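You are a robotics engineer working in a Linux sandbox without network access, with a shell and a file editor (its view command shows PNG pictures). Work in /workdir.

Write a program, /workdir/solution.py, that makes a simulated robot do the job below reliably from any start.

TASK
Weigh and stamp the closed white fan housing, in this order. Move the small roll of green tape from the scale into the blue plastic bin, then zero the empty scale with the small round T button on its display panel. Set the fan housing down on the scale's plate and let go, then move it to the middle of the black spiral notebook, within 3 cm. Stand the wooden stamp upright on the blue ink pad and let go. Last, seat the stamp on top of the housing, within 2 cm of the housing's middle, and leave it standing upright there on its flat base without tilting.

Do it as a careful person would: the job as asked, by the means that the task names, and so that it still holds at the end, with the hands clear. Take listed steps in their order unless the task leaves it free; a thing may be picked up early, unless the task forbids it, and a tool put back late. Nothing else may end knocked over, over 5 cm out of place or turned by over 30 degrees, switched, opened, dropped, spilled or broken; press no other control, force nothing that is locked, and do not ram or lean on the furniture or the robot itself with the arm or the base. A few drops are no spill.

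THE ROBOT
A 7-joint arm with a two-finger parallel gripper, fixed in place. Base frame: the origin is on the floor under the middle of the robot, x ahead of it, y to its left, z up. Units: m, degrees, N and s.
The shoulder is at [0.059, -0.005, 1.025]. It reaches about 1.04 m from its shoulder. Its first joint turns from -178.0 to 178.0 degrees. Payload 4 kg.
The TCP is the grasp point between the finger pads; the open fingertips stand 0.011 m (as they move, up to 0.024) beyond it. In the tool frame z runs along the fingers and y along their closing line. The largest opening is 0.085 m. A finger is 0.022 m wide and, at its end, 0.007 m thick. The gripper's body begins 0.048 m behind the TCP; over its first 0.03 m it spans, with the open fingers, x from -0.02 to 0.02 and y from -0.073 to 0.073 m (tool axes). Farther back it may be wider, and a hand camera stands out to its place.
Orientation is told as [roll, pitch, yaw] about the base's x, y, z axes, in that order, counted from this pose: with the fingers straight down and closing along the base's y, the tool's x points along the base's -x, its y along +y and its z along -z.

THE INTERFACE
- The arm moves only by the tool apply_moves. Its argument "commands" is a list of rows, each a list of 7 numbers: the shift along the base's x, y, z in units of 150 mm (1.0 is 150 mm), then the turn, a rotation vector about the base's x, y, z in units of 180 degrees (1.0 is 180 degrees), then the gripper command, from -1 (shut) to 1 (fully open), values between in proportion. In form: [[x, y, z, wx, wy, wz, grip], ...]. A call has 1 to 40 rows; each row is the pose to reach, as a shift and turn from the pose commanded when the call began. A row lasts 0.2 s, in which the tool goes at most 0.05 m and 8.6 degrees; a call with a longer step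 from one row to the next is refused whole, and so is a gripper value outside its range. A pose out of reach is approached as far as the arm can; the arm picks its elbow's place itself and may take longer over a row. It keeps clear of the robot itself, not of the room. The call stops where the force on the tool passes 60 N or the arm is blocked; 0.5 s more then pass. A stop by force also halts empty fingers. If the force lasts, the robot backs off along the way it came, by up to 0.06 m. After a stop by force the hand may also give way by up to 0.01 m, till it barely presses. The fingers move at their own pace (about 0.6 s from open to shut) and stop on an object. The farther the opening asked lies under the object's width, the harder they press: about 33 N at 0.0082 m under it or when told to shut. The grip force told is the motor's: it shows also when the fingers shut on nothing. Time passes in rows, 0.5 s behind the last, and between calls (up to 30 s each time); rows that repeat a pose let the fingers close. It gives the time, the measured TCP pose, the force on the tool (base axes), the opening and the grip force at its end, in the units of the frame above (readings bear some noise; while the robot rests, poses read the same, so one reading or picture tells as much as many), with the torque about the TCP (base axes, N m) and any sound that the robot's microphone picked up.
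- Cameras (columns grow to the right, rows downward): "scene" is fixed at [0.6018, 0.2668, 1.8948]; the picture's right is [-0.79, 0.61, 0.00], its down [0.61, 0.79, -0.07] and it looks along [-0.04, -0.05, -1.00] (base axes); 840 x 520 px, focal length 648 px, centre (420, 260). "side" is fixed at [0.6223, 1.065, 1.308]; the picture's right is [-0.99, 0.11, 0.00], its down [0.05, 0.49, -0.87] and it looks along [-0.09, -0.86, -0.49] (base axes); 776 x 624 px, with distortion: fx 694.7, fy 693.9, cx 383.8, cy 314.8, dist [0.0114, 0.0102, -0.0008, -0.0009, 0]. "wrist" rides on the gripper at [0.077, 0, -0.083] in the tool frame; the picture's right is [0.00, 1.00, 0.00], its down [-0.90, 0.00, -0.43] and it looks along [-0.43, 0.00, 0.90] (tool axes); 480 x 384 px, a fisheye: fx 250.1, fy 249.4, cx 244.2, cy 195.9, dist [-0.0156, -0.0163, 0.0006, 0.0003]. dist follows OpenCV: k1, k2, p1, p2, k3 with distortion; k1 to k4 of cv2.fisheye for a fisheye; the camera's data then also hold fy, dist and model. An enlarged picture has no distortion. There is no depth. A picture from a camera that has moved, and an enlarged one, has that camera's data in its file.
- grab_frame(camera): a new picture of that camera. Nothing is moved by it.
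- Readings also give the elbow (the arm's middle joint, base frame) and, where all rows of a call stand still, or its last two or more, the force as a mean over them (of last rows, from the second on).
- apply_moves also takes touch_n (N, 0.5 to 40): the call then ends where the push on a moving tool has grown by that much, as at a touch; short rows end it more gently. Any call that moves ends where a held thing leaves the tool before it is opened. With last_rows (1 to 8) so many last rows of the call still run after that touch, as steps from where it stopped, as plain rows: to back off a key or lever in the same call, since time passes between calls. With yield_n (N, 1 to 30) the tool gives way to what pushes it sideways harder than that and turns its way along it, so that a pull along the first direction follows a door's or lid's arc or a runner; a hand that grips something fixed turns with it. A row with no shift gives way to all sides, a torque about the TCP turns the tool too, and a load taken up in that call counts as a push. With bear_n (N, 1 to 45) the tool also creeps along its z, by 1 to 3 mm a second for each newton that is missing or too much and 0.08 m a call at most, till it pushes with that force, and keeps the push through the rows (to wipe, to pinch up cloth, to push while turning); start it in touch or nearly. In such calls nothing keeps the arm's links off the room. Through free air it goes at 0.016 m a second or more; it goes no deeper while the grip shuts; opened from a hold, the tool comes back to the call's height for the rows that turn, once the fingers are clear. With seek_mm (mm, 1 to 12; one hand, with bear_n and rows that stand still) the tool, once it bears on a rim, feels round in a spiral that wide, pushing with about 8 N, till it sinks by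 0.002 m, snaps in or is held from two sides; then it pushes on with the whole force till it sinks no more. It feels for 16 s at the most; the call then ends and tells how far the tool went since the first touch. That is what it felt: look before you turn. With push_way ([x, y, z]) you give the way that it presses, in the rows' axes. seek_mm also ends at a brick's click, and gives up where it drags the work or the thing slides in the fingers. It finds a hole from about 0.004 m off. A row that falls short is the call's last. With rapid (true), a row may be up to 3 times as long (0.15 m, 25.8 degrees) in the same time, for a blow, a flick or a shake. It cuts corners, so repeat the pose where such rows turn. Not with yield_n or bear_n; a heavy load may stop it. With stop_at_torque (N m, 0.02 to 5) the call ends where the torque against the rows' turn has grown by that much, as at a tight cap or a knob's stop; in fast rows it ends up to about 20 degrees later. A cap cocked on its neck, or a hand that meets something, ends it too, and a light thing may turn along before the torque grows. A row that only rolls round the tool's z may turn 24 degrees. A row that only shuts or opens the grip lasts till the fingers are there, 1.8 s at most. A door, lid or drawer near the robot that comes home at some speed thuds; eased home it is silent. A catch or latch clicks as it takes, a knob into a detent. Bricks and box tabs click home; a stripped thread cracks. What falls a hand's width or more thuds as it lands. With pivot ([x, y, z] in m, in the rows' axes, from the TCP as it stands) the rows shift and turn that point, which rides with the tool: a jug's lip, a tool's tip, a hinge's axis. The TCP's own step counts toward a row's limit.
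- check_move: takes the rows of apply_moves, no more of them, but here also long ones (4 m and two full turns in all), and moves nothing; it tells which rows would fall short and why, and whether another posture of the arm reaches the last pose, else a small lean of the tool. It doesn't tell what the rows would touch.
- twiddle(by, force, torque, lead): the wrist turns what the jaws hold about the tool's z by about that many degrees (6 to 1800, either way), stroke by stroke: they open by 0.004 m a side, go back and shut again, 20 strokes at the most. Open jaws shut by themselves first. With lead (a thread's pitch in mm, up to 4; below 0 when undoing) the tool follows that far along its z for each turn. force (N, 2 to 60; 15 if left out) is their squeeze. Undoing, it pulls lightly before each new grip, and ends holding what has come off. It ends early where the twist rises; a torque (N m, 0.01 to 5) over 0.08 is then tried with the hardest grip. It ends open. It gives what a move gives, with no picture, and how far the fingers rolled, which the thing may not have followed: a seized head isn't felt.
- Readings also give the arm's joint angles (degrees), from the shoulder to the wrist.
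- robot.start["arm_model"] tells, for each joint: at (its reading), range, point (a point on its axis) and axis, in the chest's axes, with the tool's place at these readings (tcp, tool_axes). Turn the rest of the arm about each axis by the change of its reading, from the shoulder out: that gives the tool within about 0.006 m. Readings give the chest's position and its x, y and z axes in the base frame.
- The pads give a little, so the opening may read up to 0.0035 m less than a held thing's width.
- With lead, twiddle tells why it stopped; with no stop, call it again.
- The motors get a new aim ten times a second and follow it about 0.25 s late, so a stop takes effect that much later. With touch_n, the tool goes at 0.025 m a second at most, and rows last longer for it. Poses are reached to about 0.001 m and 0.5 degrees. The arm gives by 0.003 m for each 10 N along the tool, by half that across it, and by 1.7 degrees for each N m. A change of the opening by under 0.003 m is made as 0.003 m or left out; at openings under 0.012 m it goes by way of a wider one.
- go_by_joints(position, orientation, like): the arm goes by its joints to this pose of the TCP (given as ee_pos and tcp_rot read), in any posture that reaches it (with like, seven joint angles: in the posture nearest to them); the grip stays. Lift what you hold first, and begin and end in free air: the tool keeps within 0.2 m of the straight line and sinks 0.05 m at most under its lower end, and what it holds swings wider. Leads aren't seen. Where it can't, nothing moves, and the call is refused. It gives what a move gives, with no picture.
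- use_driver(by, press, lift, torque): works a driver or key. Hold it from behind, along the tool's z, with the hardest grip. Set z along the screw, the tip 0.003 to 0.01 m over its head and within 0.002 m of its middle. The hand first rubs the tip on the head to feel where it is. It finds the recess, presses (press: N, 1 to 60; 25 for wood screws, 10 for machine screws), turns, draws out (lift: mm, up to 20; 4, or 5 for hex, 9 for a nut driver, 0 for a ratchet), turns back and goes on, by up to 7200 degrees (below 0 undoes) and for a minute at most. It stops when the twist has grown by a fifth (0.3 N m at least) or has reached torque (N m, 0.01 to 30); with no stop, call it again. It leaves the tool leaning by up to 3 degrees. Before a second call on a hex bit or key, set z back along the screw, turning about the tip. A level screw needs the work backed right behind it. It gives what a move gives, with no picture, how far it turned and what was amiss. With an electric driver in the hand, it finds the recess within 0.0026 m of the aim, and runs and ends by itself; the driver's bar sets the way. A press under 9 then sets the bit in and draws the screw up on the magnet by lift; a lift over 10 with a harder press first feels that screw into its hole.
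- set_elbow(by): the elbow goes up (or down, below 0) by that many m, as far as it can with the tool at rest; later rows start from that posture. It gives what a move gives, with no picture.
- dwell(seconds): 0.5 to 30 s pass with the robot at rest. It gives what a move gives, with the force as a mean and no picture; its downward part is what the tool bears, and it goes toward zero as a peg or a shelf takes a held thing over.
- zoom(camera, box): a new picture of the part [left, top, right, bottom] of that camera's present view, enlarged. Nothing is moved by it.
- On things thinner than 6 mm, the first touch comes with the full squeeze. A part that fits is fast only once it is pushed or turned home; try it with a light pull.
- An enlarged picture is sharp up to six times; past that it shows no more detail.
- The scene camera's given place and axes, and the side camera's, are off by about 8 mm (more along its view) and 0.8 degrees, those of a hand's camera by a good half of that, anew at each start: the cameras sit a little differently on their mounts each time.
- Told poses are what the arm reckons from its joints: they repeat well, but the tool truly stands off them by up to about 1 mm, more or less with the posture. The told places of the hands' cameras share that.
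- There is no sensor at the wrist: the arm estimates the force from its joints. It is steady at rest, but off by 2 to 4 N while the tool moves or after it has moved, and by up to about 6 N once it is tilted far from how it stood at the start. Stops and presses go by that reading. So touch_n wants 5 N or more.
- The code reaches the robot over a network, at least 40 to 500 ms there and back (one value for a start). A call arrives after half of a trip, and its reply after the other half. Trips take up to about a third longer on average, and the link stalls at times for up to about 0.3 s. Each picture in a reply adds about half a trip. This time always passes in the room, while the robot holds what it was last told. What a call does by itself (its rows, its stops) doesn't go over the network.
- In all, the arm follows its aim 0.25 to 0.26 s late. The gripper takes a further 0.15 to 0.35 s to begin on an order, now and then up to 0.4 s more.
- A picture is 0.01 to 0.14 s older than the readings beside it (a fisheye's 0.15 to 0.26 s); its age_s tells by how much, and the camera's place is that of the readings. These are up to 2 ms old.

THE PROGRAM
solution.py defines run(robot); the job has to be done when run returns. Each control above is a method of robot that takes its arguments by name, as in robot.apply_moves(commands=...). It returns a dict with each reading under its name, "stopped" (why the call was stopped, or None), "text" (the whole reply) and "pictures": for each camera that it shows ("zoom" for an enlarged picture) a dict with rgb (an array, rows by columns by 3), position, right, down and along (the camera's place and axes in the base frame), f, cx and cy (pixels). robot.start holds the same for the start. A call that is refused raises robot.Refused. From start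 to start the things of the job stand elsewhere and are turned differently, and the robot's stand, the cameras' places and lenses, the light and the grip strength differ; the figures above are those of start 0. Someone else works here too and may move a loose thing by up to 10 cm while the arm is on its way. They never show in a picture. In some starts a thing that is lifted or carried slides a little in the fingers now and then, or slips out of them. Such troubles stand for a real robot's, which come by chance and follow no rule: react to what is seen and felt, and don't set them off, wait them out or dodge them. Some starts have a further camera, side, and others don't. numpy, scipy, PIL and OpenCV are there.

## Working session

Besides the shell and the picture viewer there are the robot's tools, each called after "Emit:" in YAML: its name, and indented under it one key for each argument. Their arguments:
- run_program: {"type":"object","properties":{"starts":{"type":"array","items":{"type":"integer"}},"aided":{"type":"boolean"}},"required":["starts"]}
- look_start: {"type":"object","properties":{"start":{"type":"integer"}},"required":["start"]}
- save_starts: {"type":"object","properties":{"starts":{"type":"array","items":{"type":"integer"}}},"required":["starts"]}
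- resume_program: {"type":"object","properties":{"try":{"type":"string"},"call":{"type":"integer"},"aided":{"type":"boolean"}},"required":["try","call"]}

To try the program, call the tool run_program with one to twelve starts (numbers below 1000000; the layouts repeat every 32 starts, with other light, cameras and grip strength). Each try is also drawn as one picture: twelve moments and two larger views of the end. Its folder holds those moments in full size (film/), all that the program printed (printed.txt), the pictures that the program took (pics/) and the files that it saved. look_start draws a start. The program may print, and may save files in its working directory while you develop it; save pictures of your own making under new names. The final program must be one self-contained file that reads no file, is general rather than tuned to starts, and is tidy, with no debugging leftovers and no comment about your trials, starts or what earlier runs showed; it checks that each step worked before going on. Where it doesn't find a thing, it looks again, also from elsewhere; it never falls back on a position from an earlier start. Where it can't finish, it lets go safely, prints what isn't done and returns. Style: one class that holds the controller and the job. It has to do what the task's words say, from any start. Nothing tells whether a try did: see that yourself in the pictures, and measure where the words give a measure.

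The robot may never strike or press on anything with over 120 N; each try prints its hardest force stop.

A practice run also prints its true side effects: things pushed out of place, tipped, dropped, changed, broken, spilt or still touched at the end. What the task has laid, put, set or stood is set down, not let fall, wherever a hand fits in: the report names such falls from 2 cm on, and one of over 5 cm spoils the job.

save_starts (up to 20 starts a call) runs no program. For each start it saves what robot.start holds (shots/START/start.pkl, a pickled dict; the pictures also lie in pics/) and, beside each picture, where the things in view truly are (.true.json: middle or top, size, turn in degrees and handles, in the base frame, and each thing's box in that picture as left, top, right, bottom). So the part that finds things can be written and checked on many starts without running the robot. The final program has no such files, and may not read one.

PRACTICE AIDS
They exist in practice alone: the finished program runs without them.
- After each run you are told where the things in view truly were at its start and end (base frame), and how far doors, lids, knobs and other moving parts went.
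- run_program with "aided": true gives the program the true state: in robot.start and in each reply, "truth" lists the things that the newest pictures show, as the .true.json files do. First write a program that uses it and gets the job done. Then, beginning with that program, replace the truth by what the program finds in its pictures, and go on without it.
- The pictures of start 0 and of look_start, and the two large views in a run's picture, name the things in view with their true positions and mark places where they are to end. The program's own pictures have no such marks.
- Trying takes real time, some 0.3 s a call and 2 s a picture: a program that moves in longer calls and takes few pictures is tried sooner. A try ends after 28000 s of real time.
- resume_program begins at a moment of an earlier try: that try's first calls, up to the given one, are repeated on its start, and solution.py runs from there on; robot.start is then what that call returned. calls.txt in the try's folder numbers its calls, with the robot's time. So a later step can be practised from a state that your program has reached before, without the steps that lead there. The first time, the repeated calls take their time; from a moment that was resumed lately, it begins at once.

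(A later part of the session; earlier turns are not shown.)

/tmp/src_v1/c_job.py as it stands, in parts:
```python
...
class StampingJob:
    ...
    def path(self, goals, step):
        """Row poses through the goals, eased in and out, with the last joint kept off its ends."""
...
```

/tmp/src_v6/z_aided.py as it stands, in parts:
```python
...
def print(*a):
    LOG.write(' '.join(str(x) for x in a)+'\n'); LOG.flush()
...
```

Emit:
run_program:
  starts: [1022,1023,1024,1025,1026,1027,1028,1029,1030,1031]

```text
start 1022: the program ran to its end; ended at 327 s after 138 calls; force stops 0; side effects: none; picture: runs/029_start1022/film.png
truly, at the start (base frame, m): insulating tape middle [0.564, 0.494, 0.787], turned -45.0 degrees; parts bin middle [0.331, 0.495, 0.793], turned 139.0 degrees; bench scale tare button middle [0.529, 0.381, 0.779], slid to -0.0 (shut 0.0, open 0.002); closed fan housing middle [0.225, 0.807, 0.773], turned -45.0 degrees; bench scale pan top [0.564, 0.494, 0.778], turned -45.0 degrees; log book middle [0.03, 0.576, 0.766], turned -57.0 degrees; rubber stamp middle [0.233, 0.284, 0.798], turned -45.0 degrees; ink pad top [0.378, 0.207, 0.774], turned -25.0 degrees; ink pad middle [0.394, 0.24, 0.768], turned -25.0 degrees
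truly, at the end (base frame, m): insulating tape middle [0.325, 0.489, 0.773], turned 49.0 degrees; parts bin middle [0.331, 0.495, 0.793], turned 139.0 degrees; bench scale tare button middle [0.529, 0.381, 0.779], slid to -0.0 (shut 0.0, open 0.002); closed fan housing middle [0.031, 0.576, 0.786], turned -133.0 degrees; bench scale pan top [0.564, 0.494, 0.778], turned -45.0 degrees; log book middle [0.03, 0.576, 0.766], turned -57.0 degrees; rubber stamp middle [0.029, 0.569, 0.837], turned 47.0 degrees; ink pad top [0.378, 0.207, 0.774], turned -25.0 degrees; fan wheel middle [-0.012, 0.521, 0.785], turned to 1.4 degrees (shut 0.0, open 360.0); battery lead middle [0.078, 0.872, 0.762]; lot card middle [-0.177, 0.813, 0.761], turned -45.0 degrees; battery lead middle [0.003, 0.926, 0.762]
truly, parts that move: bench scale tare button slides from 0 (shut) to 2 (open) mm: -0 at the start, -0 to 2 on the way, -0 at the end; packing carton left flap turns from 0 (shut) to 130 (open) degrees: 100 at the start, 100 to 100 on the way, 100 at the end; emergency stop slides from 0 (shut) to 5 (open) mm: 0 at the start, 0 to 0 on the way, 0 at the end; reset button slides from 0 (shut) to 4 (open) mm: -0 at the start, -0 to -0 on the way, -0 at the end; speed dial turns from -50 (shut) to 50 (open) degrees: 0 at the start, 0 to 0 on the way, 0 at the end; stop button slides from 0 (shut) to 4 (open) mm: -0 at the start, -0 to -0 on the way, -0 at the end; start button slides from 0 (shut) to 4 (open) mm: -0 at the start, -0 to -0 on the way, -0 at the end; fan wheel turns from 0 (shut) to 360 (open) degrees: 0 at the start, 0 to 1.9 on the way, 1.4 at the end
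The housing slipped out of the fingers.
The job is done.

start 1023: the program ran to its end; ended at 318 s after 124 calls; force stops 0; side effects: none; picture: runs/029_start1023/film.png
truly, at the start (base frame, m): insulating tape middle [0.748, 0.0, 0.787], turned -90.0 degrees; parts bin middle [0.611, 0.21, 0.793], turned 86.0 degrees; bench scale tare button middle [0.644, -0.055, 0.779], slid to -0.0 (shut 0.0, open 0.002); closed fan housing middle [0.686, 0.435, 0.773], turned -90.0 degrees; bench scale pan top [0.748, 0.0, 0.778], turned -90.0 degrees; log book middle [0.452, 0.566, 0.766], turned 85.0 degrees; rubber stamp middle [0.453, 0.197, 0.798], turned -90.0 degrees; ink pad top [0.494, -0.022, 0.774], turned 108.0 degrees
truly, at the end (base frame, m): insulating tape middle [0.63, 0.209, 0.773], turned -16.0 degrees; parts bin middle [0.611, 0.21, 0.793], turned 86.0 degrees; bench scale tare button middle [0.644, -0.055, 0.779], slid to -0.0 (shut 0.0, open 0.002); closed fan housing middle [0.452, 0.569, 0.786], turned -170.0 degrees; bench scale pan top [0.748, 0.0, 0.778], turned -90.0 degrees; log book middle [0.452, 0.566, 0.766], turned 85.0 degrees; rubber stamp middle [0.446, 0.565, 0.837], turned -170.0 degrees; ink pad top [0.494, -0.022, 0.774], turned 108.0 degrees; fan wheel middle [0.385, 0.551, 0.785], turned to 0.6 degrees (shut 0.0, open 360.0); lot card middle [0.45, 0.75, 0.761], turned -90.0 degrees; battery lead middle [0.672, 0.612, 0.762]; battery lead middle [0.657, 0.702, 0.762]; white-ringed battery plug middle [0.677, 0.68, 0.762], turned 20.0 degrees; green-ringed battery plug middle [0.727, 0.578, 0.762], turned -53.0 degrees; battery lead middle [0.661, 0.799, 0.762]; green-ringed battery middle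 [0.785, 0.63, 0.769], turned -177.0 degrees
truly, parts that move: bench scale tare button slides from 0 (shut) to 2 (open) mm: -0 at the start, -0 to 2 on the way, -0 at the end; speed dial turns from -50 (shut) to 50 (open) degrees: 0 at the start, 0 to 0 on the way, 0 at the end; reset button slides from 0 (shut) to 4 (open) mm: -0 at the start, -0 to -0 on the way, -0 at the end; emergency stop slides from 0 (shut) to 5 (open) mm: 0 at the start, 0 to 0 on the way, 0 at the end; packing carton left flap turns from 0 (shut) to 130 (open) degrees: 100 at the start, 100 to 100 on the way, 100 at the end; stop button slides from 0 (shut) to 4 (open) mm: -0 at the start, -0 to -0 on the way, -0 at the end; start button slides from 0 (shut) to 4 (open) mm: -0 at the start, -0 to -0 on the way, -0 at the end; fan wheel turns from 0 (shut) to 360 (open) degrees: 0 at the start, 0 to 0.6 on the way, 0.6 at the end
The job is done.

start 1024: the program ran to its end; ended at 295 s after 134 calls; force stops 0; side effects: none; picture: runs/029_start1024/film.png
truly, at the start (base frame, m): insulating tape middle [0.798, 0.0, 0.787], turned -90.0 degrees; parts bin middle [0.701, 0.192, 0.793], turned 96.0 degrees; bench scale tare button middle [0.694, -0.055, 0.779], slid to -0.0 (shut 0.0, open 0.002); closed fan housing middle [0.694, 0.421, 0.773], turned -90.0 degrees; bench scale pan top [0.798, 0.0, 0.778], turned -90.0 degrees; log book middle [0.456, 0.521, 0.766], turned 179.0 degrees; rubber stamp middle [0.459, 0.186, 0.798], turned -90.0 degrees; ink pad top [0.528, 0.003, 0.774], turned -76.0 degrees; ink pad middle [0.563, 0.012, 0.768], turned -76.0 degrees
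truly, at the end (base frame, m): insulating tape middle [0.717, 0.192, 0.773], turned -58.0 degrees; parts bin middle [0.701, 0.192, 0.793], turned 96.0 degrees; bench scale tare button middle [0.694, -0.055, 0.779], slid to -0.0 (shut 0.0, open 0.002); closed fan housing middle [0.454, 0.519, 0.786], turned -91.0 degrees; bench scale pan top [0.798, 0.0, 0.778], turned -90.0 degrees; log book middle [0.456, 0.521, 0.766], turned 179.0 degrees; rubber stamp middle [0.459, 0.512, 0.837], turned -90.0 degrees; ink pad top [0.528, 0.003, 0.774], turned -76.0 degrees; fan wheel middle [0.459, 0.45, 0.785], turned to 0.0 degrees (shut 0.0, open 360.0); lot card middle [0.5, 0.75, 0.761], turned -90.0 degrees; battery lead middle [0.722, 0.612, 0.762]; battery lead middle [0.707, 0.702, 0.762]; green-ringed battery plug middle [0.777, 0.578, 0.762], turned -53.0 degrees; battery lead middle [0.711, 0.799, 0.762]
truly, parts that move: bench scale tare button slides from 0 (shut) to 2 (open) mm: -0 at the start, -0 to 2 on the way, -0 at the end; packing carton left flap turns from 0 (shut) to 130 (open) degrees: 100 at the start, 100 to 100 on the way, 100 at the end; emergency stop slides from 0 (shut) to 5 (open) mm: 0 at the start, 0 to 0 on the way, 0 at the end; reset button slides from 0 (shut) to 4 (open) mm: -0 at the start, -0 to -0 on the way, -0 at the end; speed dial turns from -50 (shut) to 50 (open) degrees: 0 at the start, 0 to 0 on the way, 0 at the end; stop button slides from 0 (shut) to 4 (open) mm: -0 at the start, -0 to -0 on the way, -0 at the end; start button slides from 0 (shut) to 4 (open) mm: -0 at the start, -0 to -0 on the way, -0 at the end; fan wheel turns from 0 (shut) to 360 (open) degrees: 0 at the start, 0 to 0.4 on the way, 0 at the end
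The job is done.

start 1025: the program ran to its end; ended at 328 s after 139 calls; force stops 0; side effects: none; picture: runs/029_start1025/film.png
truly, at the start (base frame, m): insulating tape middle [0.748, 0.0, 0.787], turned -90.0 degrees; parts bin middle [0.629, 0.225, 0.793], turned 88.0 degrees; bench scale tare button middle [0.644, -0.055, 0.779], slid to -0.0 (shut 0.0, open 0.002); closed fan housing middle [0.688, 0.407, 0.773], turned -90.0 degrees; bench scale pan top [0.748, 0.0, 0.778], turned -90.0 degrees; log book middle [0.449, 0.497, 0.766], turned -113.0 degrees; rubber stamp middle [0.432, 0.15, 0.798], turned -90.0 degrees; ink pad top [0.504, -0.034, 0.774], turned 99.0 degrees; ink pad middle [0.468, -0.039, 0.768], turned 99.0 degrees; packing carton front flap middle [0.783, -0.33, 0.896], turned to 105.0 degrees (shut 0.0, open 130.0); bench scale middle [0.73, 0.0, 0.769], turned -90.0 degrees; packing carton left flap middle [0.89, -0.202, 0.893], turned to 100.0 degrees (shut 0.0, open 130.0)
truly, at the end (base frame, m): insulating tape middle [0.647, 0.225, 0.773], turned -25.0 degrees; parts bin middle [0.629, 0.225, 0.793], turned 88.0 degrees; bench scale tare button middle [0.644, -0.055, 0.779], slid to -0.0 (shut 0.0, open 0.002); closed fan housing middle [0.449, 0.497, 0.786], turned 171.0 degrees; bench scale pan top [0.748, 0.0, 0.778], turned -90.0 degrees; log book middle [0.449, 0.497, 0.766], turned -113.0 degrees; rubber stamp middle [0.441, 0.495, 0.837], turned 172.0 degrees; ink pad top [0.504, -0.034, 0.774], turned 99.0 degrees; fan wheel middle [0.379, 0.502, 0.785], turned to -0.5 degrees (shut 0.0, open 360.0); lot card middle [0.45, 0.75, 0.761], turned -90.0 degrees; battery lead middle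 [0.672, 0.612, 0.762]; green-ringed battery plug middle [0.727, 0.578, 0.762], turned -53.0 degrees; battery lead middle [0.657, 0.702, 0.762]; green-ringed battery middle [0.785, 0.63, 0.769], turned -177.0 degrees; battery lead middle [0.661, 0.799, 0.762]
truly, parts that move: bench scale tare button slides from 0 (shut) to 2 (open) mm: -0 at the start, -0 to 2 on the way, -0 at the end; packing carton front flap turns from 0 (shut) to 130 (open) degrees: 105 at the start, 105 to 105 on the way, 105 at the end; packing carton left flap turns from 0 (shut) to 130 (open) degrees: 100 at the start, 100 to 100 on the way, 100 at the end; speed dial turns from -50 (shut) to 50 (open) degrees: 0 at the start, 0 to 0 on the way, 0 at the end; emergency stop slides from 0 (shut) to 5 (open) mm: 0 at the start, 0 to 0 on the way, 0 at the end; reset button slides from 0 (shut) to 4 (open) mm: -0 at the start, -0 to -0 on the way, -0 at the end; stop button slides from 0 (shut) to 4 (open) mm: -0 at the start, -0 to -0 on the way, -0 at the end; start button slides from 0 (shut) to 4 (open) mm: -0 at the start, -0 to -0 on the way, -0 at the end
The housing slipped out of the fingers.
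The job is done.

start 1026: the program ran to its end; ended at 307 s after 123 calls; force stops 0; side effects: none; picture: runs/029_start1026/film.png
truly, at the start (base frame, m): insulating tape middle [0.529, 0.458, 0.787], turned -45.0 degrees; parts bin middle [0.404, 0.646, 0.793], turned 61.0 degrees; bench scale tare button middle [0.494, 0.346, 0.779], slid to -0.0 (shut 0.0, open 0.002); closed fan housing middle [0.142, 0.707, 0.773], turned -45.0 degrees; bench scale pan top [0.529, 0.458, 0.778], turned -45.0 degrees; log book middle [0.012, 0.527, 0.766], turned 36.0 degrees; rubber stamp middle [0.208, 0.428, 0.798], turned -45.0 degrees; ink pad top [0.255, 0.213, 0.774], turned -38.0 degrees; ink pad middle [0.277, 0.242, 0.768], turned -38.0 degrees; bench scale middle [0.516, 0.446, 0.769], turned -45.0 degrees; fan wheel middle [0.195, 0.662, 0.772], turned to 0.0 degrees (shut 0.0, open 360.0)
truly, at the end (base frame, m): insulating tape middle [0.42, 0.639, 0.773], turned -6.0 degrees; parts bin middle [0.404, 0.646, 0.793], turned 61.0 degrees; bench scale tare button middle [0.494, 0.346, 0.779], slid to -0.0 (shut 0.0, open 0.002); closed fan housing middle [0.013, 0.529, 0.786], turned -54.0 degrees; bench scale pan top [0.529, 0.458, 0.778], turned -45.0 degrees; log book middle [0.012, 0.527, 0.766], turned 36.0 degrees; rubber stamp middle [0.019, 0.528, 0.837], turned -54.0 degrees; ink pad top [0.255, 0.213, 0.774], turned -38.0 degrees; fan wheel middle [0.058, 0.476, 0.785], turned to 0.3 degrees (shut 0.0, open 360.0); battery lead middle [0.042, 0.837, 0.762]; lot card middle [-0.212, 0.778, 0.761], turned -45.0 degrees; ink pad middle [0.277, 0.242, 0.768], turned -38.0 degrees; battery lead middle [-0.033, 0.891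, 0.762]
truly, parts that move: bench scale tare button slides from 0 (shut) to 2 (open) mm: -0 at the start, -0 to 2 on the way, -0 at the end; fan wheel turns from 0 (shut) to 360 (open) degrees: 0 at the start, 0 to 0.7 on the way, 0.3 at the end; speed dial turns from -50 (shut) to 50 (open) degrees: 0 at the start, 0 to 0 on the way, 0 at the end; packing carton left flap turns from 0 (shut) to 130 (open) degrees: 100 at the start, 100 to 100 on the way, 100 at the end; start button slides from 0 (shut) to 4 (open) mm: -0 at the start, -0 to -0 on the way, -0 at the end; main switch turns from 0 (shut) to 90 (open) degrees: 0 at the start, 0 to 0 on the way, 0 at the end; packing carton front flap turns from 0 (shut) to 130 (open) degrees: 105 at the start, 105 to 105 on the way, 105 at the end; bench lamp switch rocker turns from -7 (shut) to 7 (open) degrees: 7 at the start, 7 to 7 on the way, 7 at the end
The job is done.

start 1027: the program ran to its end; ended at 346 s after 126 calls; force stops 0; side effects: none; picture: runs/029_start1027/film.png
truly, at the start (base frame, m): insulating tape middle [0.748, 0.0, 0.787], turned -90.0 degrees; parts bin middle [0.564, 0.222, 0.793], turned -1.0 degrees; bench scale tare button middle [0.644, -0.055, 0.779], slid to -0.0 (shut 0.0, open 0.002); closed fan housing middle [0.535, 0.666, 0.773], turned -90.0 degrees; bench scale pan top [0.748, 0.0, 0.778], turned -90.0 degrees; log book middle [0.404, 0.421, 0.766], turned 2.0 degrees; rubber stamp middle [0.669, 0.345, 0.798], turned -90.0 degrees; ink pad top [0.4, -0.107, 0.774], turned 11.0 degrees
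truly, at the end (base frame, m): insulating tape middle [0.565, 0.205, 0.773], turned -79.0 degrees; parts bin middle [0.564, 0.222, 0.793], turned -1.0 degrees; bench scale tare button middle [0.644, -0.055, 0.779], slid to -0.0 (shut 0.0, open 0.002); closed fan housing middle [0.406, 0.422, 0.786], turned -88.0 degrees; bench scale pan top [0.748, 0.0, 0.778], turned -90.0 degrees; log book middle [0.404, 0.421, 0.766], turned 2.0 degrees; rubber stamp middle [0.41, 0.416, 0.837], turned -88.0 degrees; ink pad top [0.4, -0.107, 0.774], turned 11.0 degrees; fan wheel middle [0.414, 0.352, 0.785], turned to 0.1 degrees (shut 0.0, open 360.0); battery lead middle [0.672, 0.612, 0.762]; lot card middle [0.45, 0.75, 0.761], turned -90.0 degrees; battery lead middle [0.657, 0.702, 0.762]
truly, parts that move: bench scale tare button slides from 0 (shut) to 2 (open) mm: -0 at the start, -0 to 2 on the way, -0 at the end; packing carton left flap turns from 0 (shut) to 130 (open) degrees: 100 at the start, 100 to 100 on the way, 100 at the end; emergency stop slides from 0 (shut) to 5 (open) mm: 0 at the start, 0 to 0 on the way, 0 at the end; reset button slides from 0 (shut) to 4 (open) mm: -0 at the start, -0 to -0 on the way, -0 at the end; speed dial turns from -50 (shut) to 50 (open) degrees: 0 at the start, 0 to 0 on the way, 0 at the end; stop button slides from 0 (shut) to 4 (open) mm: -0 at the start, -0 to -0 on the way, -0 at the end; start button slides from 0 (shut) to 4 (open) mm: -0 at the start, -0 to -0 on the way, -0 at the end; main switch turns from 0 (shut) to 90 (open) degrees: 0 at the start, 0 to 0 on the way, 0 at the end
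The job is done.

start 1028: the program ran to its end; ended at 312 s after 123 calls; force stops 0; side effects: none; picture: runs/029_start1028/film.png
truly, at the start (base frame, m): insulating tape middle [0.698, 0.0, 0.787], turned -90.0 degrees; parts bin middle [0.68, 0.261, 0.793], turned 166.0 degrees; bench scale tare button middle [0.594, -0.055, 0.779], slid to -0.0 (shut 0.0, open 0.002); closed fan housing middle [0.721, 0.477, 0.773], turned -90.0 degrees; bench scale pan top [0.698, 0.0, 0.778], turned -90.0 degrees; log book middle [0.386, 0.454, 0.766], turned 68.0 degrees; rubber stamp middle [0.536, 0.096, 0.798], turned -90.0 degrees; ink pad top [0.385, 0.098, 0.774], turned 172.0 degrees; ink pad middle [0.38, 0.062, 0.768], turned 172.0 degrees; bench scale middle [0.68, 0.0, 0.769], turned -90.0 degrees
truly, at the end (base frame, m): insulating tape middle [0.684, 0.278, 0.773], turned -95.0 degrees; parts bin middle [0.68, 0.261, 0.793], turned 166.0 degrees; bench scale tare button middle [0.594, -0.055, 0.779], slid to -0.0 (shut 0.0, open 0.002); closed fan housing middle [0.386, 0.456, 0.786], turned 173.0 degrees; bench scale pan top [0.698, 0.0, 0.778], turned -90.0 degrees; log book middle [0.386, 0.454, 0.766], turned 68.0 degrees; rubber stamp middle [0.38, 0.452, 0.837], turned 173.0 degrees; ink pad top [0.385, 0.098, 0.774], turned 172.0 degrees; fan wheel middle [0.317, 0.459, 0.785], turned to 0.0 degrees (shut 0.0, open 360.0); battery lead middle [0.622, 0.612, 0.762]; lot card middle [0.4, 0.75, 0.761], turned -90.0 degrees; ink pad middle [0.38, 0.062, 0.768], turned 172.0 degrees; white-ringed battery plug middle [0.627, 0.68, 0.762], turned 20.0 degrees; battery lead middle [0.607, 0.702, 0.762]
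truly, parts that move: bench scale tare button slides from 0 (shut) to 2 (open) mm: -0 at the start, -0 to 2 on the way, -0 at the end; speed dial turns from -50 (shut) to 50 (open) degrees: 0 at the start, 0 to 0 on the way, 0 at the end; emergency stop slides from 0 (shut) to 5 (open) mm: 0 at the start, 0 to 0 on the way, 0 at the end; reset button slides from 0 (shut) to 4 (open) mm: -0 at the start, -0 to -0 on the way, -0 at the end; packing carton left flap turns from 0 (shut) to 130 (open) degrees: 100 at the start, 100 to 100 on the way, 100 at the end; stop button slides from 0 (shut) to 4 (open) mm: -0 at the start, -0 to -0 on the way, -0 at the end; start button slides from 0 (shut) to 4 (open) mm: -0 at the start, -0 to -0 on the way, -0 at the end; fan wheel turns from 0 (shut) to 360 (open) degrees: -0 at the start, -0 to 0.3 on the way, 0 at the end
The job is done.

start 1029: the program ran to its end; ended at 314 s after 126 calls; force stops 0; side effects: none; picture: runs/029_start1029/film.png
truly, at the start (base frame, m): insulating tape middle [0.698, 0.0, 0.787], turned -90.0 degrees; parts bin middle [0.595, 0.3, 0.793], turned -56.0 degrees; bench scale tare button middle [0.594, -0.055, 0.779], slid to -0.0 (shut 0.0, open 0.002); closed fan housing middle [0.432, 0.327, 0.773], turned -90.0 degrees; bench scale pan top [0.698, 0.0, 0.778], turned -90.0 degrees; log book middle [0.398, 0.544, 0.766], turned 75.0 degrees; rubber stamp middle [0.324, 0.147, 0.798], turned -90.0 degrees; ink pad top [0.468, -0.046, 0.774], turned 6.0 degrees
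truly, at the end (base frame, m): insulating tape middle [0.602, 0.305, 0.773], turned -114.0 degrees; parts bin middle [0.595, 0.3, 0.793], turned -56.0 degrees; bench scale tare button middle [0.594, -0.055, 0.779], slid to -0.0 (shut 0.0, open 0.002); closed fan housing middle [0.399, 0.545, 0.786], turned 180.0 degrees; bench scale pan top [0.698, 0.0, 0.778], turned -90.0 degrees; log book middle [0.398, 0.544, 0.766], turned 75.0 degrees; rubber stamp middle [0.393, 0.541, 0.837], turned -179.0 degrees; ink pad top [0.468, -0.046, 0.774], turned 6.0 degrees; fan wheel middle [0.33, 0.54, 0.785], turned to 1.1 degrees (shut 0.0, open 360.0); lot card middle [0.4, 0.75, 0.761], turned -90.0 degrees; battery lead middle [0.622, 0.612, 0.762]; battery lead middle [0.607, 0.702, 0.762]; white-ringed battery plug middle [0.627, 0.68, 0.762], turned 20.0 degrees; green-ringed battery plug middle [0.677, 0.578, 0.762], turned -53.0 degrees; battery lead middle [0.611, 0.799, 0.762]; green-ringed battery middle [0.735, 0.63, 0.769], turned -177.0 degrees
truly, parts that move: bench scale tare button slides from 0 (shut) to 2 (open) mm: -0 at the start, -0 to 2 on the way, -0 at the end; fan wheel turns from 0 (shut) to 360 (open) degrees: -0 at the start, -0 to 1.1 on the way, 1.1 at the end; packing carton left flap turns from 0 (shut) to 130 (open) degrees: 100 at the start, 100 to 100 on the way, 100 at the end; start button slides from 0 (shut) to 4 (open) mm: -0 at the start, -0 to -0 on the way, -0 at the end; main switch turns from 0 (shut) to 90 (open) degrees: 0 at the start, 0 to 0 on the way, 0 at the end; packing carton front flap turns from 0 (shut) to 130 (open) degrees: 105 at the start, 105 to 105 on the way, 105 at the end; run button slides from 0 (shut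) to 4 (open) mm: -0 at the start, -0 to -0 on the way, -0 at the end; mode dial turns from -60 (shut) to 60 (open) degrees: -60 at the start, -60 to -60 on the way, -60 at the end
The job is done.

start 1030: the program ran to its end; ended at 287 s after 126 calls; force stops 0; side effects: none; picture: runs/029_start1030/film.png
truly, at the start (base frame, m): insulating tape middle [0.748, 0.0, 0.787], turned -90.0 degrees; parts bin middle [0.812, 0.197, 0.793], turned -1.0 degrees; bench scale tare button middle [0.644, -0.055, 0.779], slid to -0.0 (shut 0.0, open 0.002); closed fan housing middle [0.629, 0.405, 0.773], turned -90.0 degrees; bench scale pan top [0.748, 0.0, 0.778], turned -90.0 degrees; log book middle [0.431, 0.584, 0.766], turned 99.0 degrees; rubber stamp middle [0.419, 0.153, 0.798], turned -90.0 degrees; ink pad top [0.475, -0.095, 0.774], turned 40.0 degrees
truly, at the end (base frame, m): insulating tape middle [0.801, 0.204, 0.773], turned -90.0 degrees; parts bin middle [0.812, 0.197, 0.793], turned -1.0 degrees; bench scale tare button middle [0.644, -0.055, 0.779], slid to -0.0 (shut 0.0, open 0.002); closed fan housing middle [0.43, 0.586, 0.786], turned -171.0 degrees; bench scale pan top [0.748, 0.0, 0.778], turned -90.0 degrees; log book middle [0.431, 0.584, 0.766], turned 99.0 degrees; rubber stamp middle [0.425, 0.582, 0.837], turned -171.0 degrees; ink pad top [0.475, -0.095, 0.774], turned 40.0 degrees; fan wheel middle [0.363, 0.57, 0.785], turned to 0.9 degrees (shut 0.0, open 360.0); lot card middle [0.45, 0.75, 0.761], turned -90.0 degrees; battery lead middle [0.672, 0.612, 0.762]; battery lead middle [0.657, 0.702, 0.762]; white-ringed battery plug middle [0.677, 0.68, 0.762], turned 20.0 degrees; green-ringed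 battery plug middle [0.727, 0.578, 0.762], turned -53.0 degrees; battery lead middle [0.661, 0.799, 0.762]; green-ringed battery middle [0.785, 0.63, 0.769], turned -177.0 degrees
truly, parts that move: bench scale tare button slides from 0 (shut) to 2 (open) mm: -0 at the start, -0 to 2 on the way, -0 at the end; packing carton left flap turns from 0 (shut) to 130 (open) degrees: 100 at the start, 100 to 100 on the way, 100 at the end; reset button slides from 0 (shut) to 4 (open) mm: -0 at the start, -0 to -0 on the way, -0 at the end; emergency stop slides from 0 (shut) to 5 (open) mm: 0 at the start, 0 to 0 on the way, 0 at the end; speed dial turns from -50 (shut) to 50 (open) degrees: 0 at the start, 0 to 0 on the way, 0 at the end; stop button slides from 0 (shut) to 4 (open) mm: -0 at the start, -0 to -0 on the way, -0 at the end; start button slides from 0 (shut) to 4 (open) mm: -0 at the start, -0 to -0 on the way, -0 at the end; main switch turns from 0 (shut) to 90 (open) degrees: 0 at the start, 0 to 0 on the way, 0 at the end
The job is done.

start 1031: the program ran to its end; ended at 275 s after 123 calls; force stops 0; side effects: none; picture: runs/029_start1031/film.png
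truly, at the start (base frame, m): insulating tape middle [0.529, 0.458, 0.787], turned -45.0 degrees; parts bin middle [0.372, 0.69, 0.793], turned 43.0 degrees; bench scale tare button middle [0.494, 0.346, 0.779], slid to -0.0 (shut 0.0, open 0.002); closed fan housing middle [0.162, 0.68, 0.773], turned -45.0 degrees; bench scale pan top [0.529, 0.458, 0.778], turned -45.0 degrees; log book middle [0.01, 0.527, 0.766], turned -119.0 degrees; rubber stamp middle [0.32, 0.465, 0.798], turned -45.0 degrees; ink pad top [0.339, 0.229, 0.774], turned 167.0 degrees; ink pad middle [0.331, 0.194, 0.768], turned 167.0 degrees
truly, at the end (base frame, m): insulating tape middle [0.366, 0.695, 0.773], turned -95.0 degrees; parts bin middle [0.372, 0.69, 0.793], turned 43.0 degrees; bench scale tare button middle [0.494, 0.346, 0.779], slid to -0.0 (shut 0.0, open 0.002); closed fan housing middle [0.01, 0.526, 0.786], turned -30.0 degrees; bench scale pan top [0.529, 0.458, 0.778], turned -45.0 degrees; log book middle [0.01, 0.527, 0.766], turned -119.0 degrees; rubber stamp middle [0.017, 0.527, 0.837], turned -29.0 degrees; ink pad top [0.339, 0.229, 0.774], turned 167.0 degrees; fan wheel middle [0.073, 0.496, 0.785], turned to 0.1 degrees (shut 0.0, open 360.0); battery lead middle [0.042, 0.837, 0.762]; lot card middle [-0.212, 0.778, 0.761], turned -45.0 degrees; battery lead middle [-0.033, 0.891, 0.762]
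truly, parts that move: bench scale tare button slides from 0 (shut) to 2 (open) mm: -0 at the start, -0 to 2 on the way, -0 at the end; fan wheel turns from 0 (shut) to 360 (open) degrees: 0 at the start, 0 to 0.6 on the way, 0.1 at the end; packing carton left flap turns from 0 (shut) to 130 (open) degrees: 100 at the start, 100 to 100 on the way, 100 at the end; emergency stop slides from 0 (shut) to 5 (open) mm: 0 at the start, 0 to 0 on the way, 0 at the end; reset button slides from 0 (shut) to 4 (open) mm: -0 at the start, -0 to -0 on the way, -0 at the end; speed dial turns from -50 (shut) to 50 (open) degrees: 0 at the start, 0 to 0 on the way, 0 at the end; stop button slides from 0 (shut) to 4 (open) mm: -0 at the start, -0 to -0 on the way, -0 at the end; start button slides from 0 (shut) to 4 (open) mm: -0 at the start, -0 to -0 on the way, -0 at the end
The job is done.
```

```bash
cd /workdir && cat > dev/steps.py <<'EOF'
# montage per run: scale after the tare, housing on the scale, stamp on the pad, last view
import sys,glob,os,json,numpy as np
from PIL import Image,ImageDraw
rows=[]
for d in sys.argv[2:]:
    P=sorted(glob.glob(d+'/pics/*.png')); P=[p for p in P if not os.path.basename(p).startswith('000')]
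    S=[i for i,p in enumerate(P) if 'scene' in p][1:]
    print(d,len(S),[os.path.basename(P[i])[:3] for i in S])
    tiles=[]
    for k,i in enumerate([S[-4]-1,S[-3]-2,S[-1]-4,len(P)-1]):
        im=Image.open(P[i]).convert('RGB'); W,H=im.size
        im=im.crop((W*0.25,H*0.08,W*0.75,H*0.66)).resize((200,186),Image.LANCZOS)
        ImageDraw.Draw(im).text((2,2),d[-4:]+' '+os.path.basename(P[i])[:3],fill=(255,0,0)); tiles.append(np.array(im))
    rows.append(np.hstack(tiles))
while len(rows)%2: rows.append(0*rows[0])
h=len(rows)//2
Image.fromarray(np.hstack([np.vstack(rows[:h]),np.vstack(rows[h:])])).save(sys.argv[1])
EOF
python dev/steps.py /tmp/m1.png runs/028_start*; python dev/steps.py /tmp/m2.png runs/029_start*
```

```text
runs/028_start1012 5 ['011', '048', '075', '099', '126']
runs/028_start1013 5 ['011', '048', '074', '098', '129']
runs/028_start1014 5 ['011', '048', '075', '099', '126']
runs/028_start1015 7 ['011', '012', '048', '059', '085', '109', '136']
runs/028_start1016 6 ['011', '047', '074', '084', '108', '135']
runs/028_start1017 6 ['011', '048', '075', '085', '109', '136']
runs/028_start1018 5 ['011', '048', '075', '099', '131']
runs/028_start1019 5 ['011', '048', '075', '099', '126']
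runs/028_start1020 5 ['011', '047', '074', '098', '130']
runs/028_start1021 5 ['011', '047', '074', '098', '125']
runs/029_start1022 6 ['011', '047', '074', '089', '113', '144']
runs/029_start1023 5 ['011', '047', '074', '098', '128']
runs/029_start1024 6 ['011', '047', '074', '084', '108', '139']
runs/029_start1025 6 ['011', '047', '074', '089', '112', '144']
runs/029_start1026 5 ['011', '048', '075', '099', '128']
runs/029_start1027 5 ['011', '048', '080', '104', '131']
runs/029_start1028 5 ['011', '048', '076', '100', '127']
runs/029_start1029 5 ['011', '047', '074', '098', '129']
runs/029_start1030 5 ['011', '047', '074', '098', '130']
runs/029_start1031 5 ['011', '047', '074', '098', '125']
```

View /tmp/m1.png

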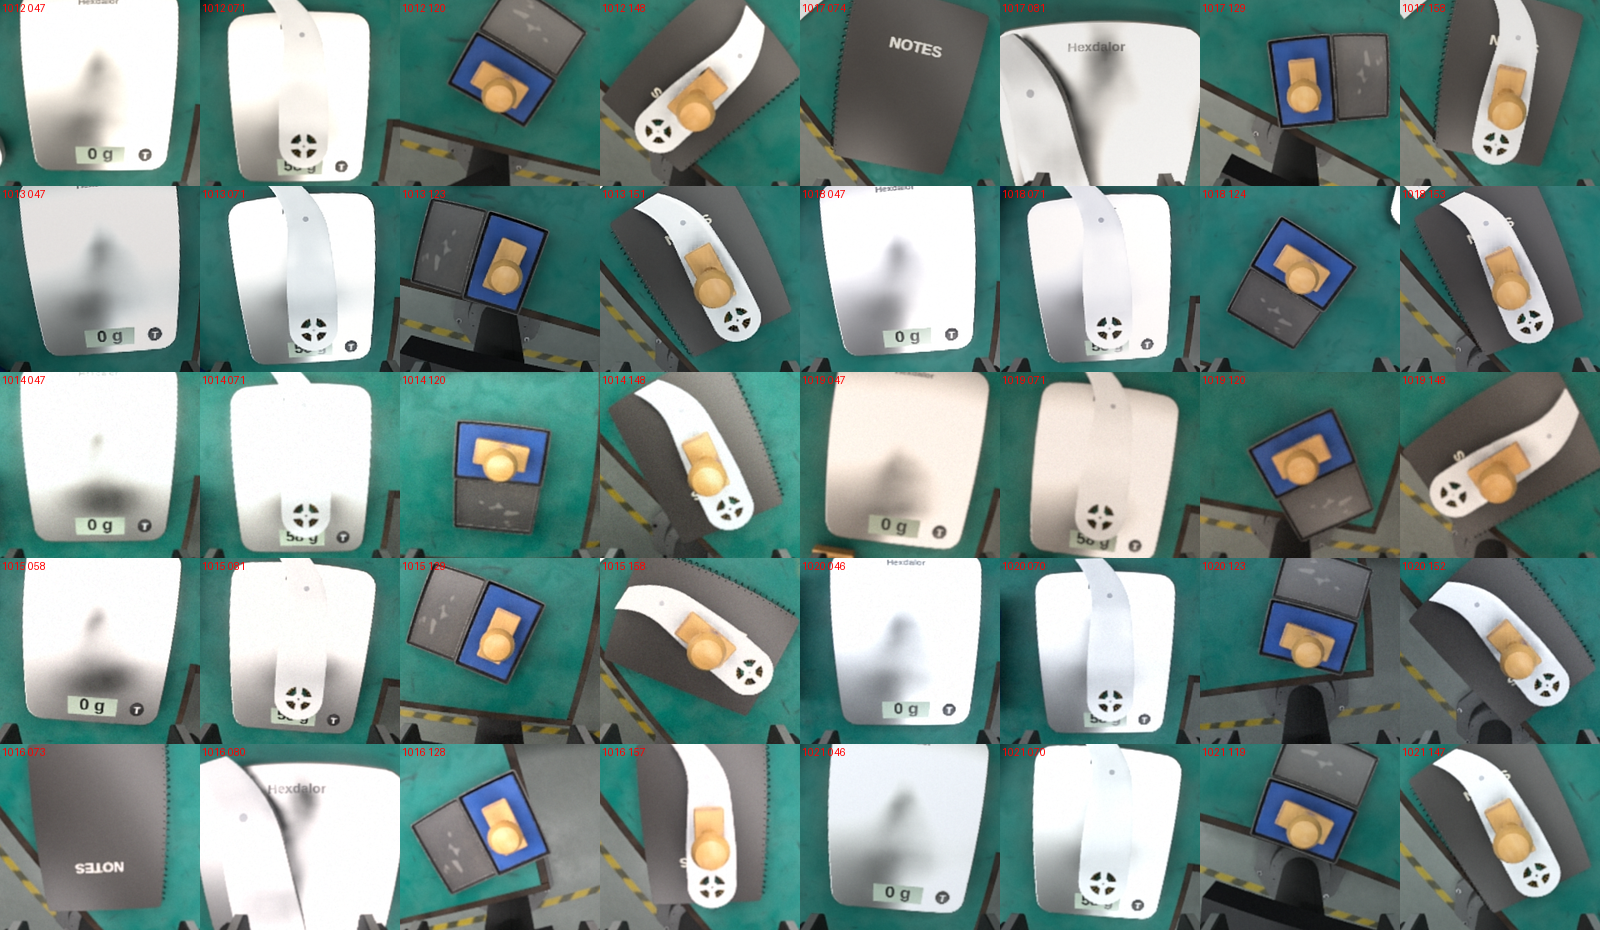

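View /tmp/m2.png

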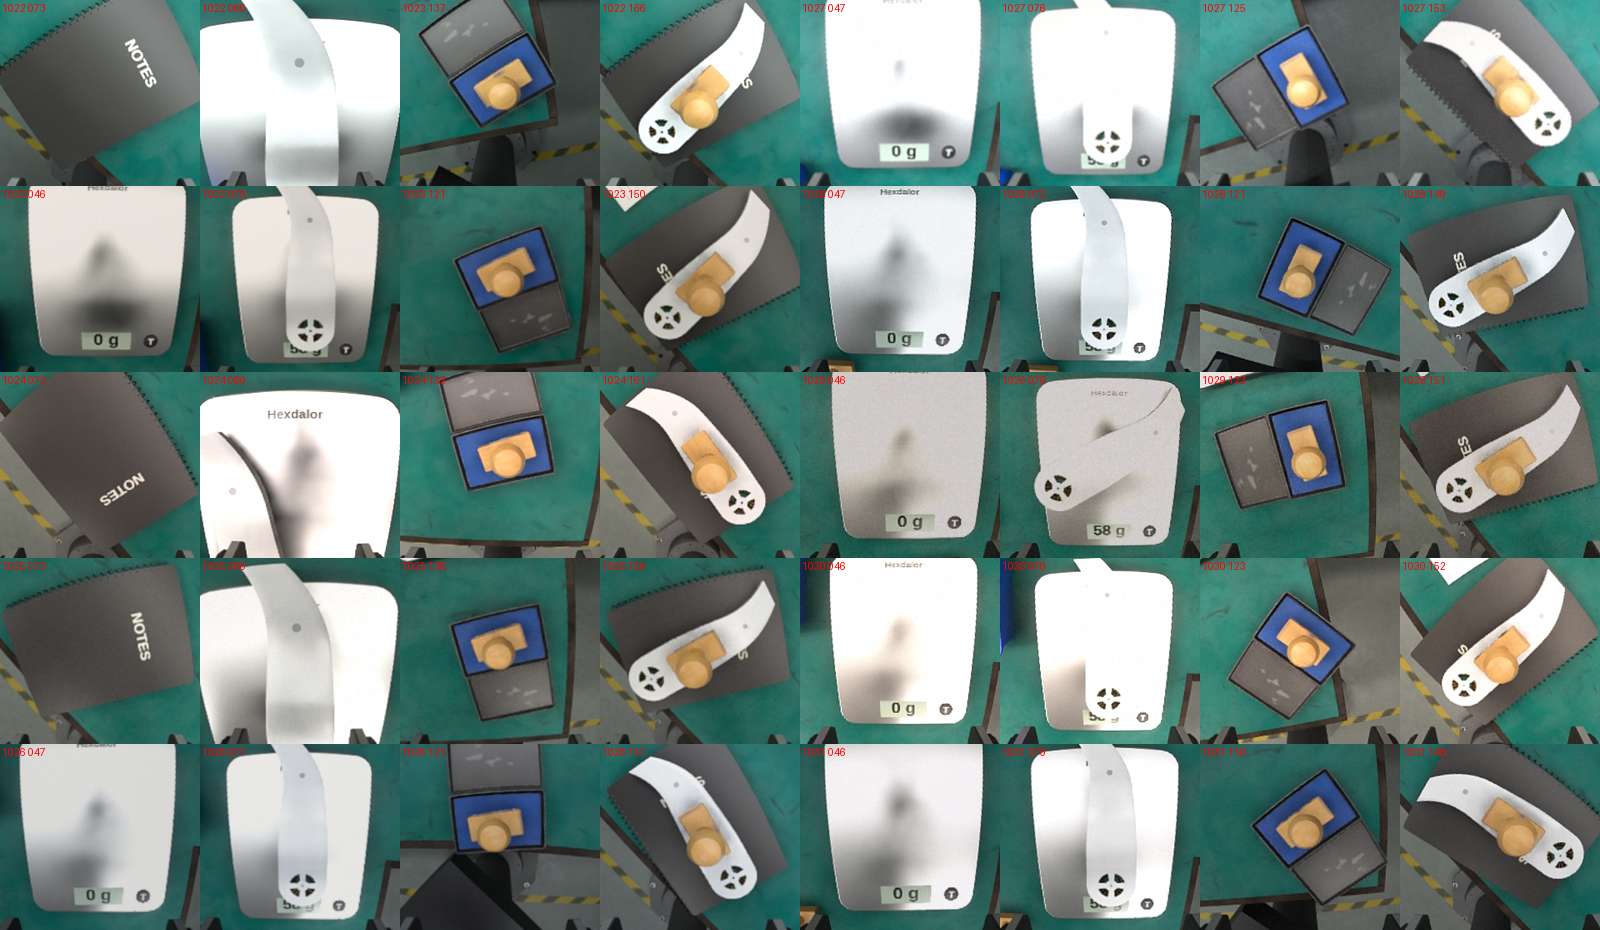

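```bash
cd /workdir && python - <<'EOF'
import glob,os,numpy as np
from PIL import Image,ImageDraw
rows=[]
for d in ['runs/028_start1016','runs/028_start1017','runs/029_start1024','runs/029_start1022','runs/029_start1025']:
    P=sorted(glob.glob(d+'/pics/*.png')); P=[p for p in P if not os.path.basename(p).startswith('000')]
    S=[i for i,p in enumerate(P) if 'scene' in p][1:]
    sel=[S[1]-1,S[2]-2,S[2]+1,S[2]+2,S[3],S[3]+1]
    tiles=[]
    for i in sel:
        im=Image.open(P[i]).convert('RGB').resize((270,216),Image.LANCZOS)
        ImageDraw.Draw(im).text((2,2),d[-4:]+' '+os.path.basename(P[i])[:9],fill=(255,255,0)); tiles.append(np.array(im))
    rows.append(np.hstack(tiles))
Image.fromarray(np.vstack(rows)).save('/tmp/m.png')
EOF
sed -n 54,76p runs/029_start1022/calls.txt; cmp solution.py runs/029_start1031/solution.py && echo same
```

```text
54 143.3 s grab_frame
55 144.9 s grab_frame
56 149.5 s apply_moves
57 149.7 s grab_frame
58 150.4 s grab_frame
59 155.7 s apply_moves
60 155.8 s grab_frame
61 159.8 s apply_moves
62 162.6 s apply_moves
63 162.8 s grab_frame
64 167.5 s apply_moves
65 169.5 s apply_moves
66 171.6 s apply_moves
67 175.1 s apply_moves
68 180.2 s apply_moves
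69 180.4 s grab_frame
70 181.1 s grab_frame
71 186.4 s apply_moves
72 186.6 s grab_frame
73 191.7 s apply_moves
74 194.4 s apply_moves
75 194.6 s grab_frame
76 199.4 s apply_moves
same
```

View /tmp/m.png

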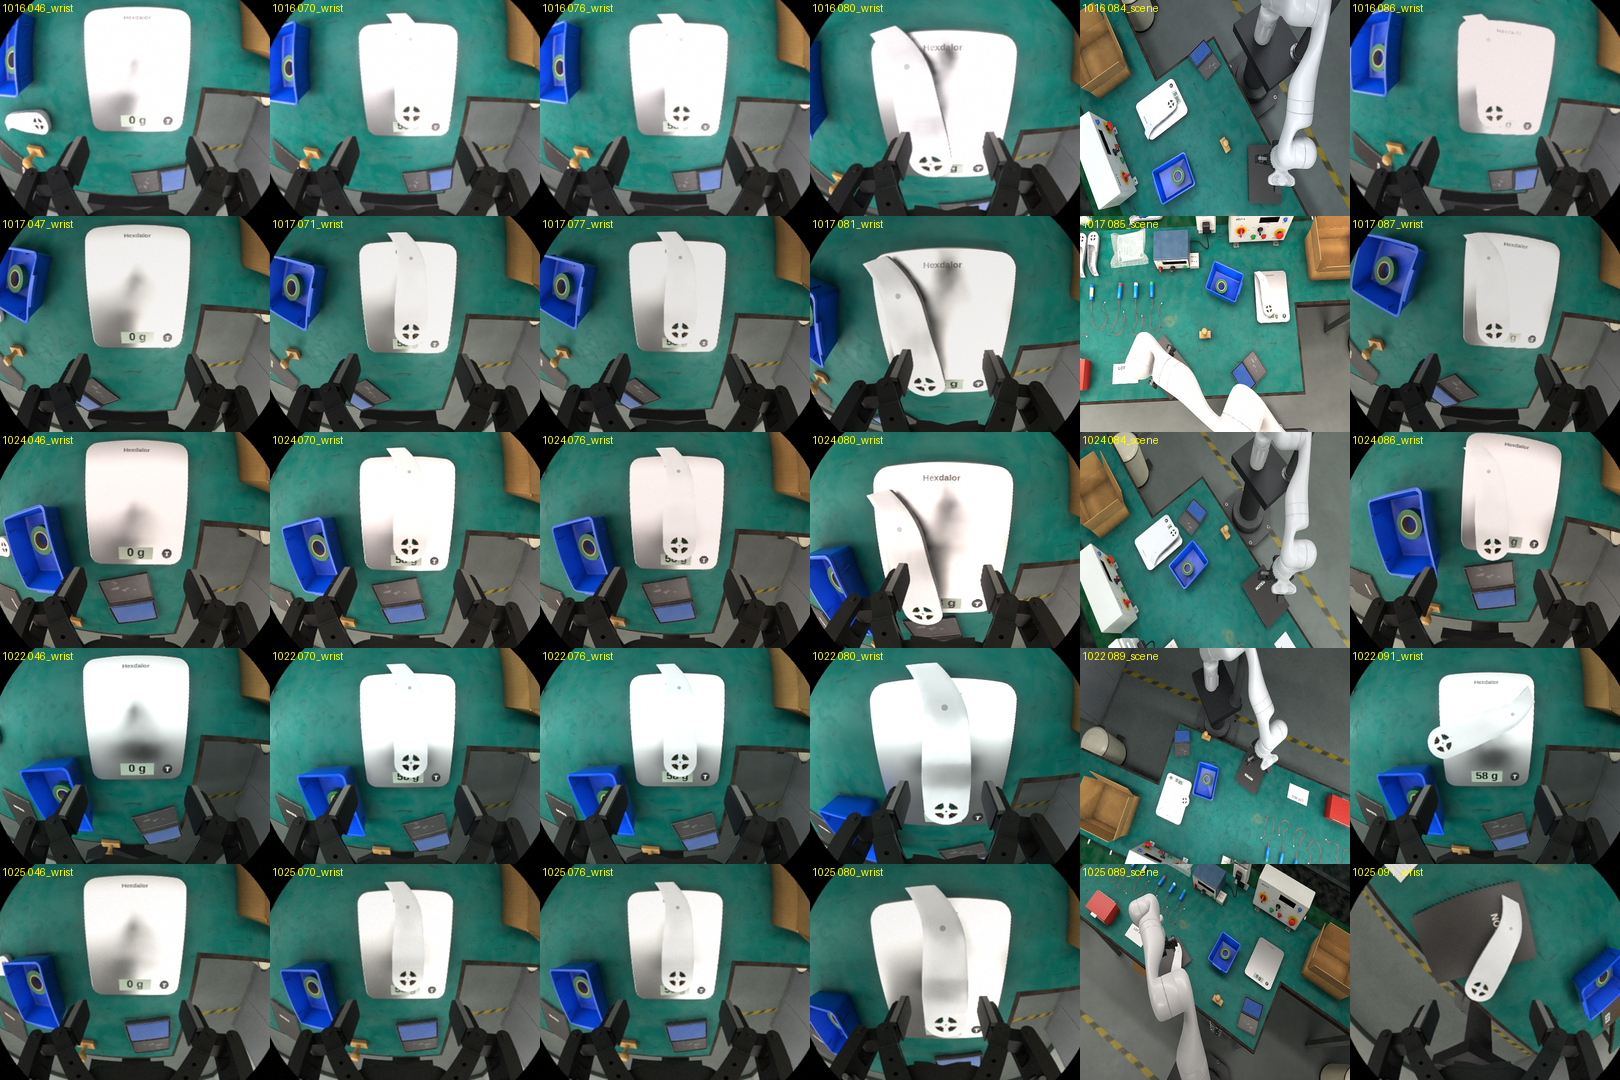

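```bash
cd /workdir && python - <<'EOF'
import ast,re
src=open('solution.py').read(); t=ast.parse(src)
names=[n.name for n in ast.walk(t) if isinstance(n,(ast.FunctionDef,ast.ClassDef))]
names+=[x.id for n in t.body if isinstance(n,ast.Assign) for tg in n.targets for x in ast.walk(tg) if isinstance(x,ast.Name)]
names+=[a.asname or a.name for n in t.body if isinstance(n,(ast.Import,ast.ImportFrom)) for a in n.names]
print('used once only:',[n for n in set(names) if len(re.findall(r'\b'+n+r'\b',src))<2])
print('classes:',[n.name for n in t.body if isinstance(n,ast.ClassDef)],'longest line',max(map(len,src.split('\n'))))
print('file or truth use:',re.findall(r'\bopen\(|imread|imwrite|pickle|np\.load|truth|sleep',src))
EOF
grep -n -E "^\s*#|print\(" solution.py; cmp solution.py runs/027_start1000/solution.py && echo "same file as in the 32 tries"
```

```text
used once only: ['run', '__init__']
classes: ['StampingJob'] longest line 120
file or truth use: []
15:# A thing may rest on those that are listed before it.
26:# Where on a thing another one is to stand, and how far off that may be.
37:# Finger openings for each thing: on the way down, and when it is held.
40:# How near the wrist joint may come to the shoulder before the elbow is folded to its end.
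43:# The least likeness, out of 2, at which a thing counts as recognised: near its place, and anywhere on the bench.
46:# The costs from which a plan is not carried out: in general, and for standing a fallen thing up in one go.
48:# A first guess; the wrist camera measures it.
52:# ---------------------------------------------------------------------------------------- geometry
271:# ------------------------------------------------------------------------------------------ vision
661:# ----------------------------------------------------------------------------------------- the job
685:    # Moving
695:            print(f"The {self.held} slipped out of the fingers.")
853:    # Seeing
1050:    # Planning
1142:    # Handling
1329:            print("The job is done.")
1331:            print(f"Stopped: {trouble}. Not done: {'; '.join(steps)}.")
1340:                print(f"While standing down: {trouble}.")
same file as in the 32 tries
```

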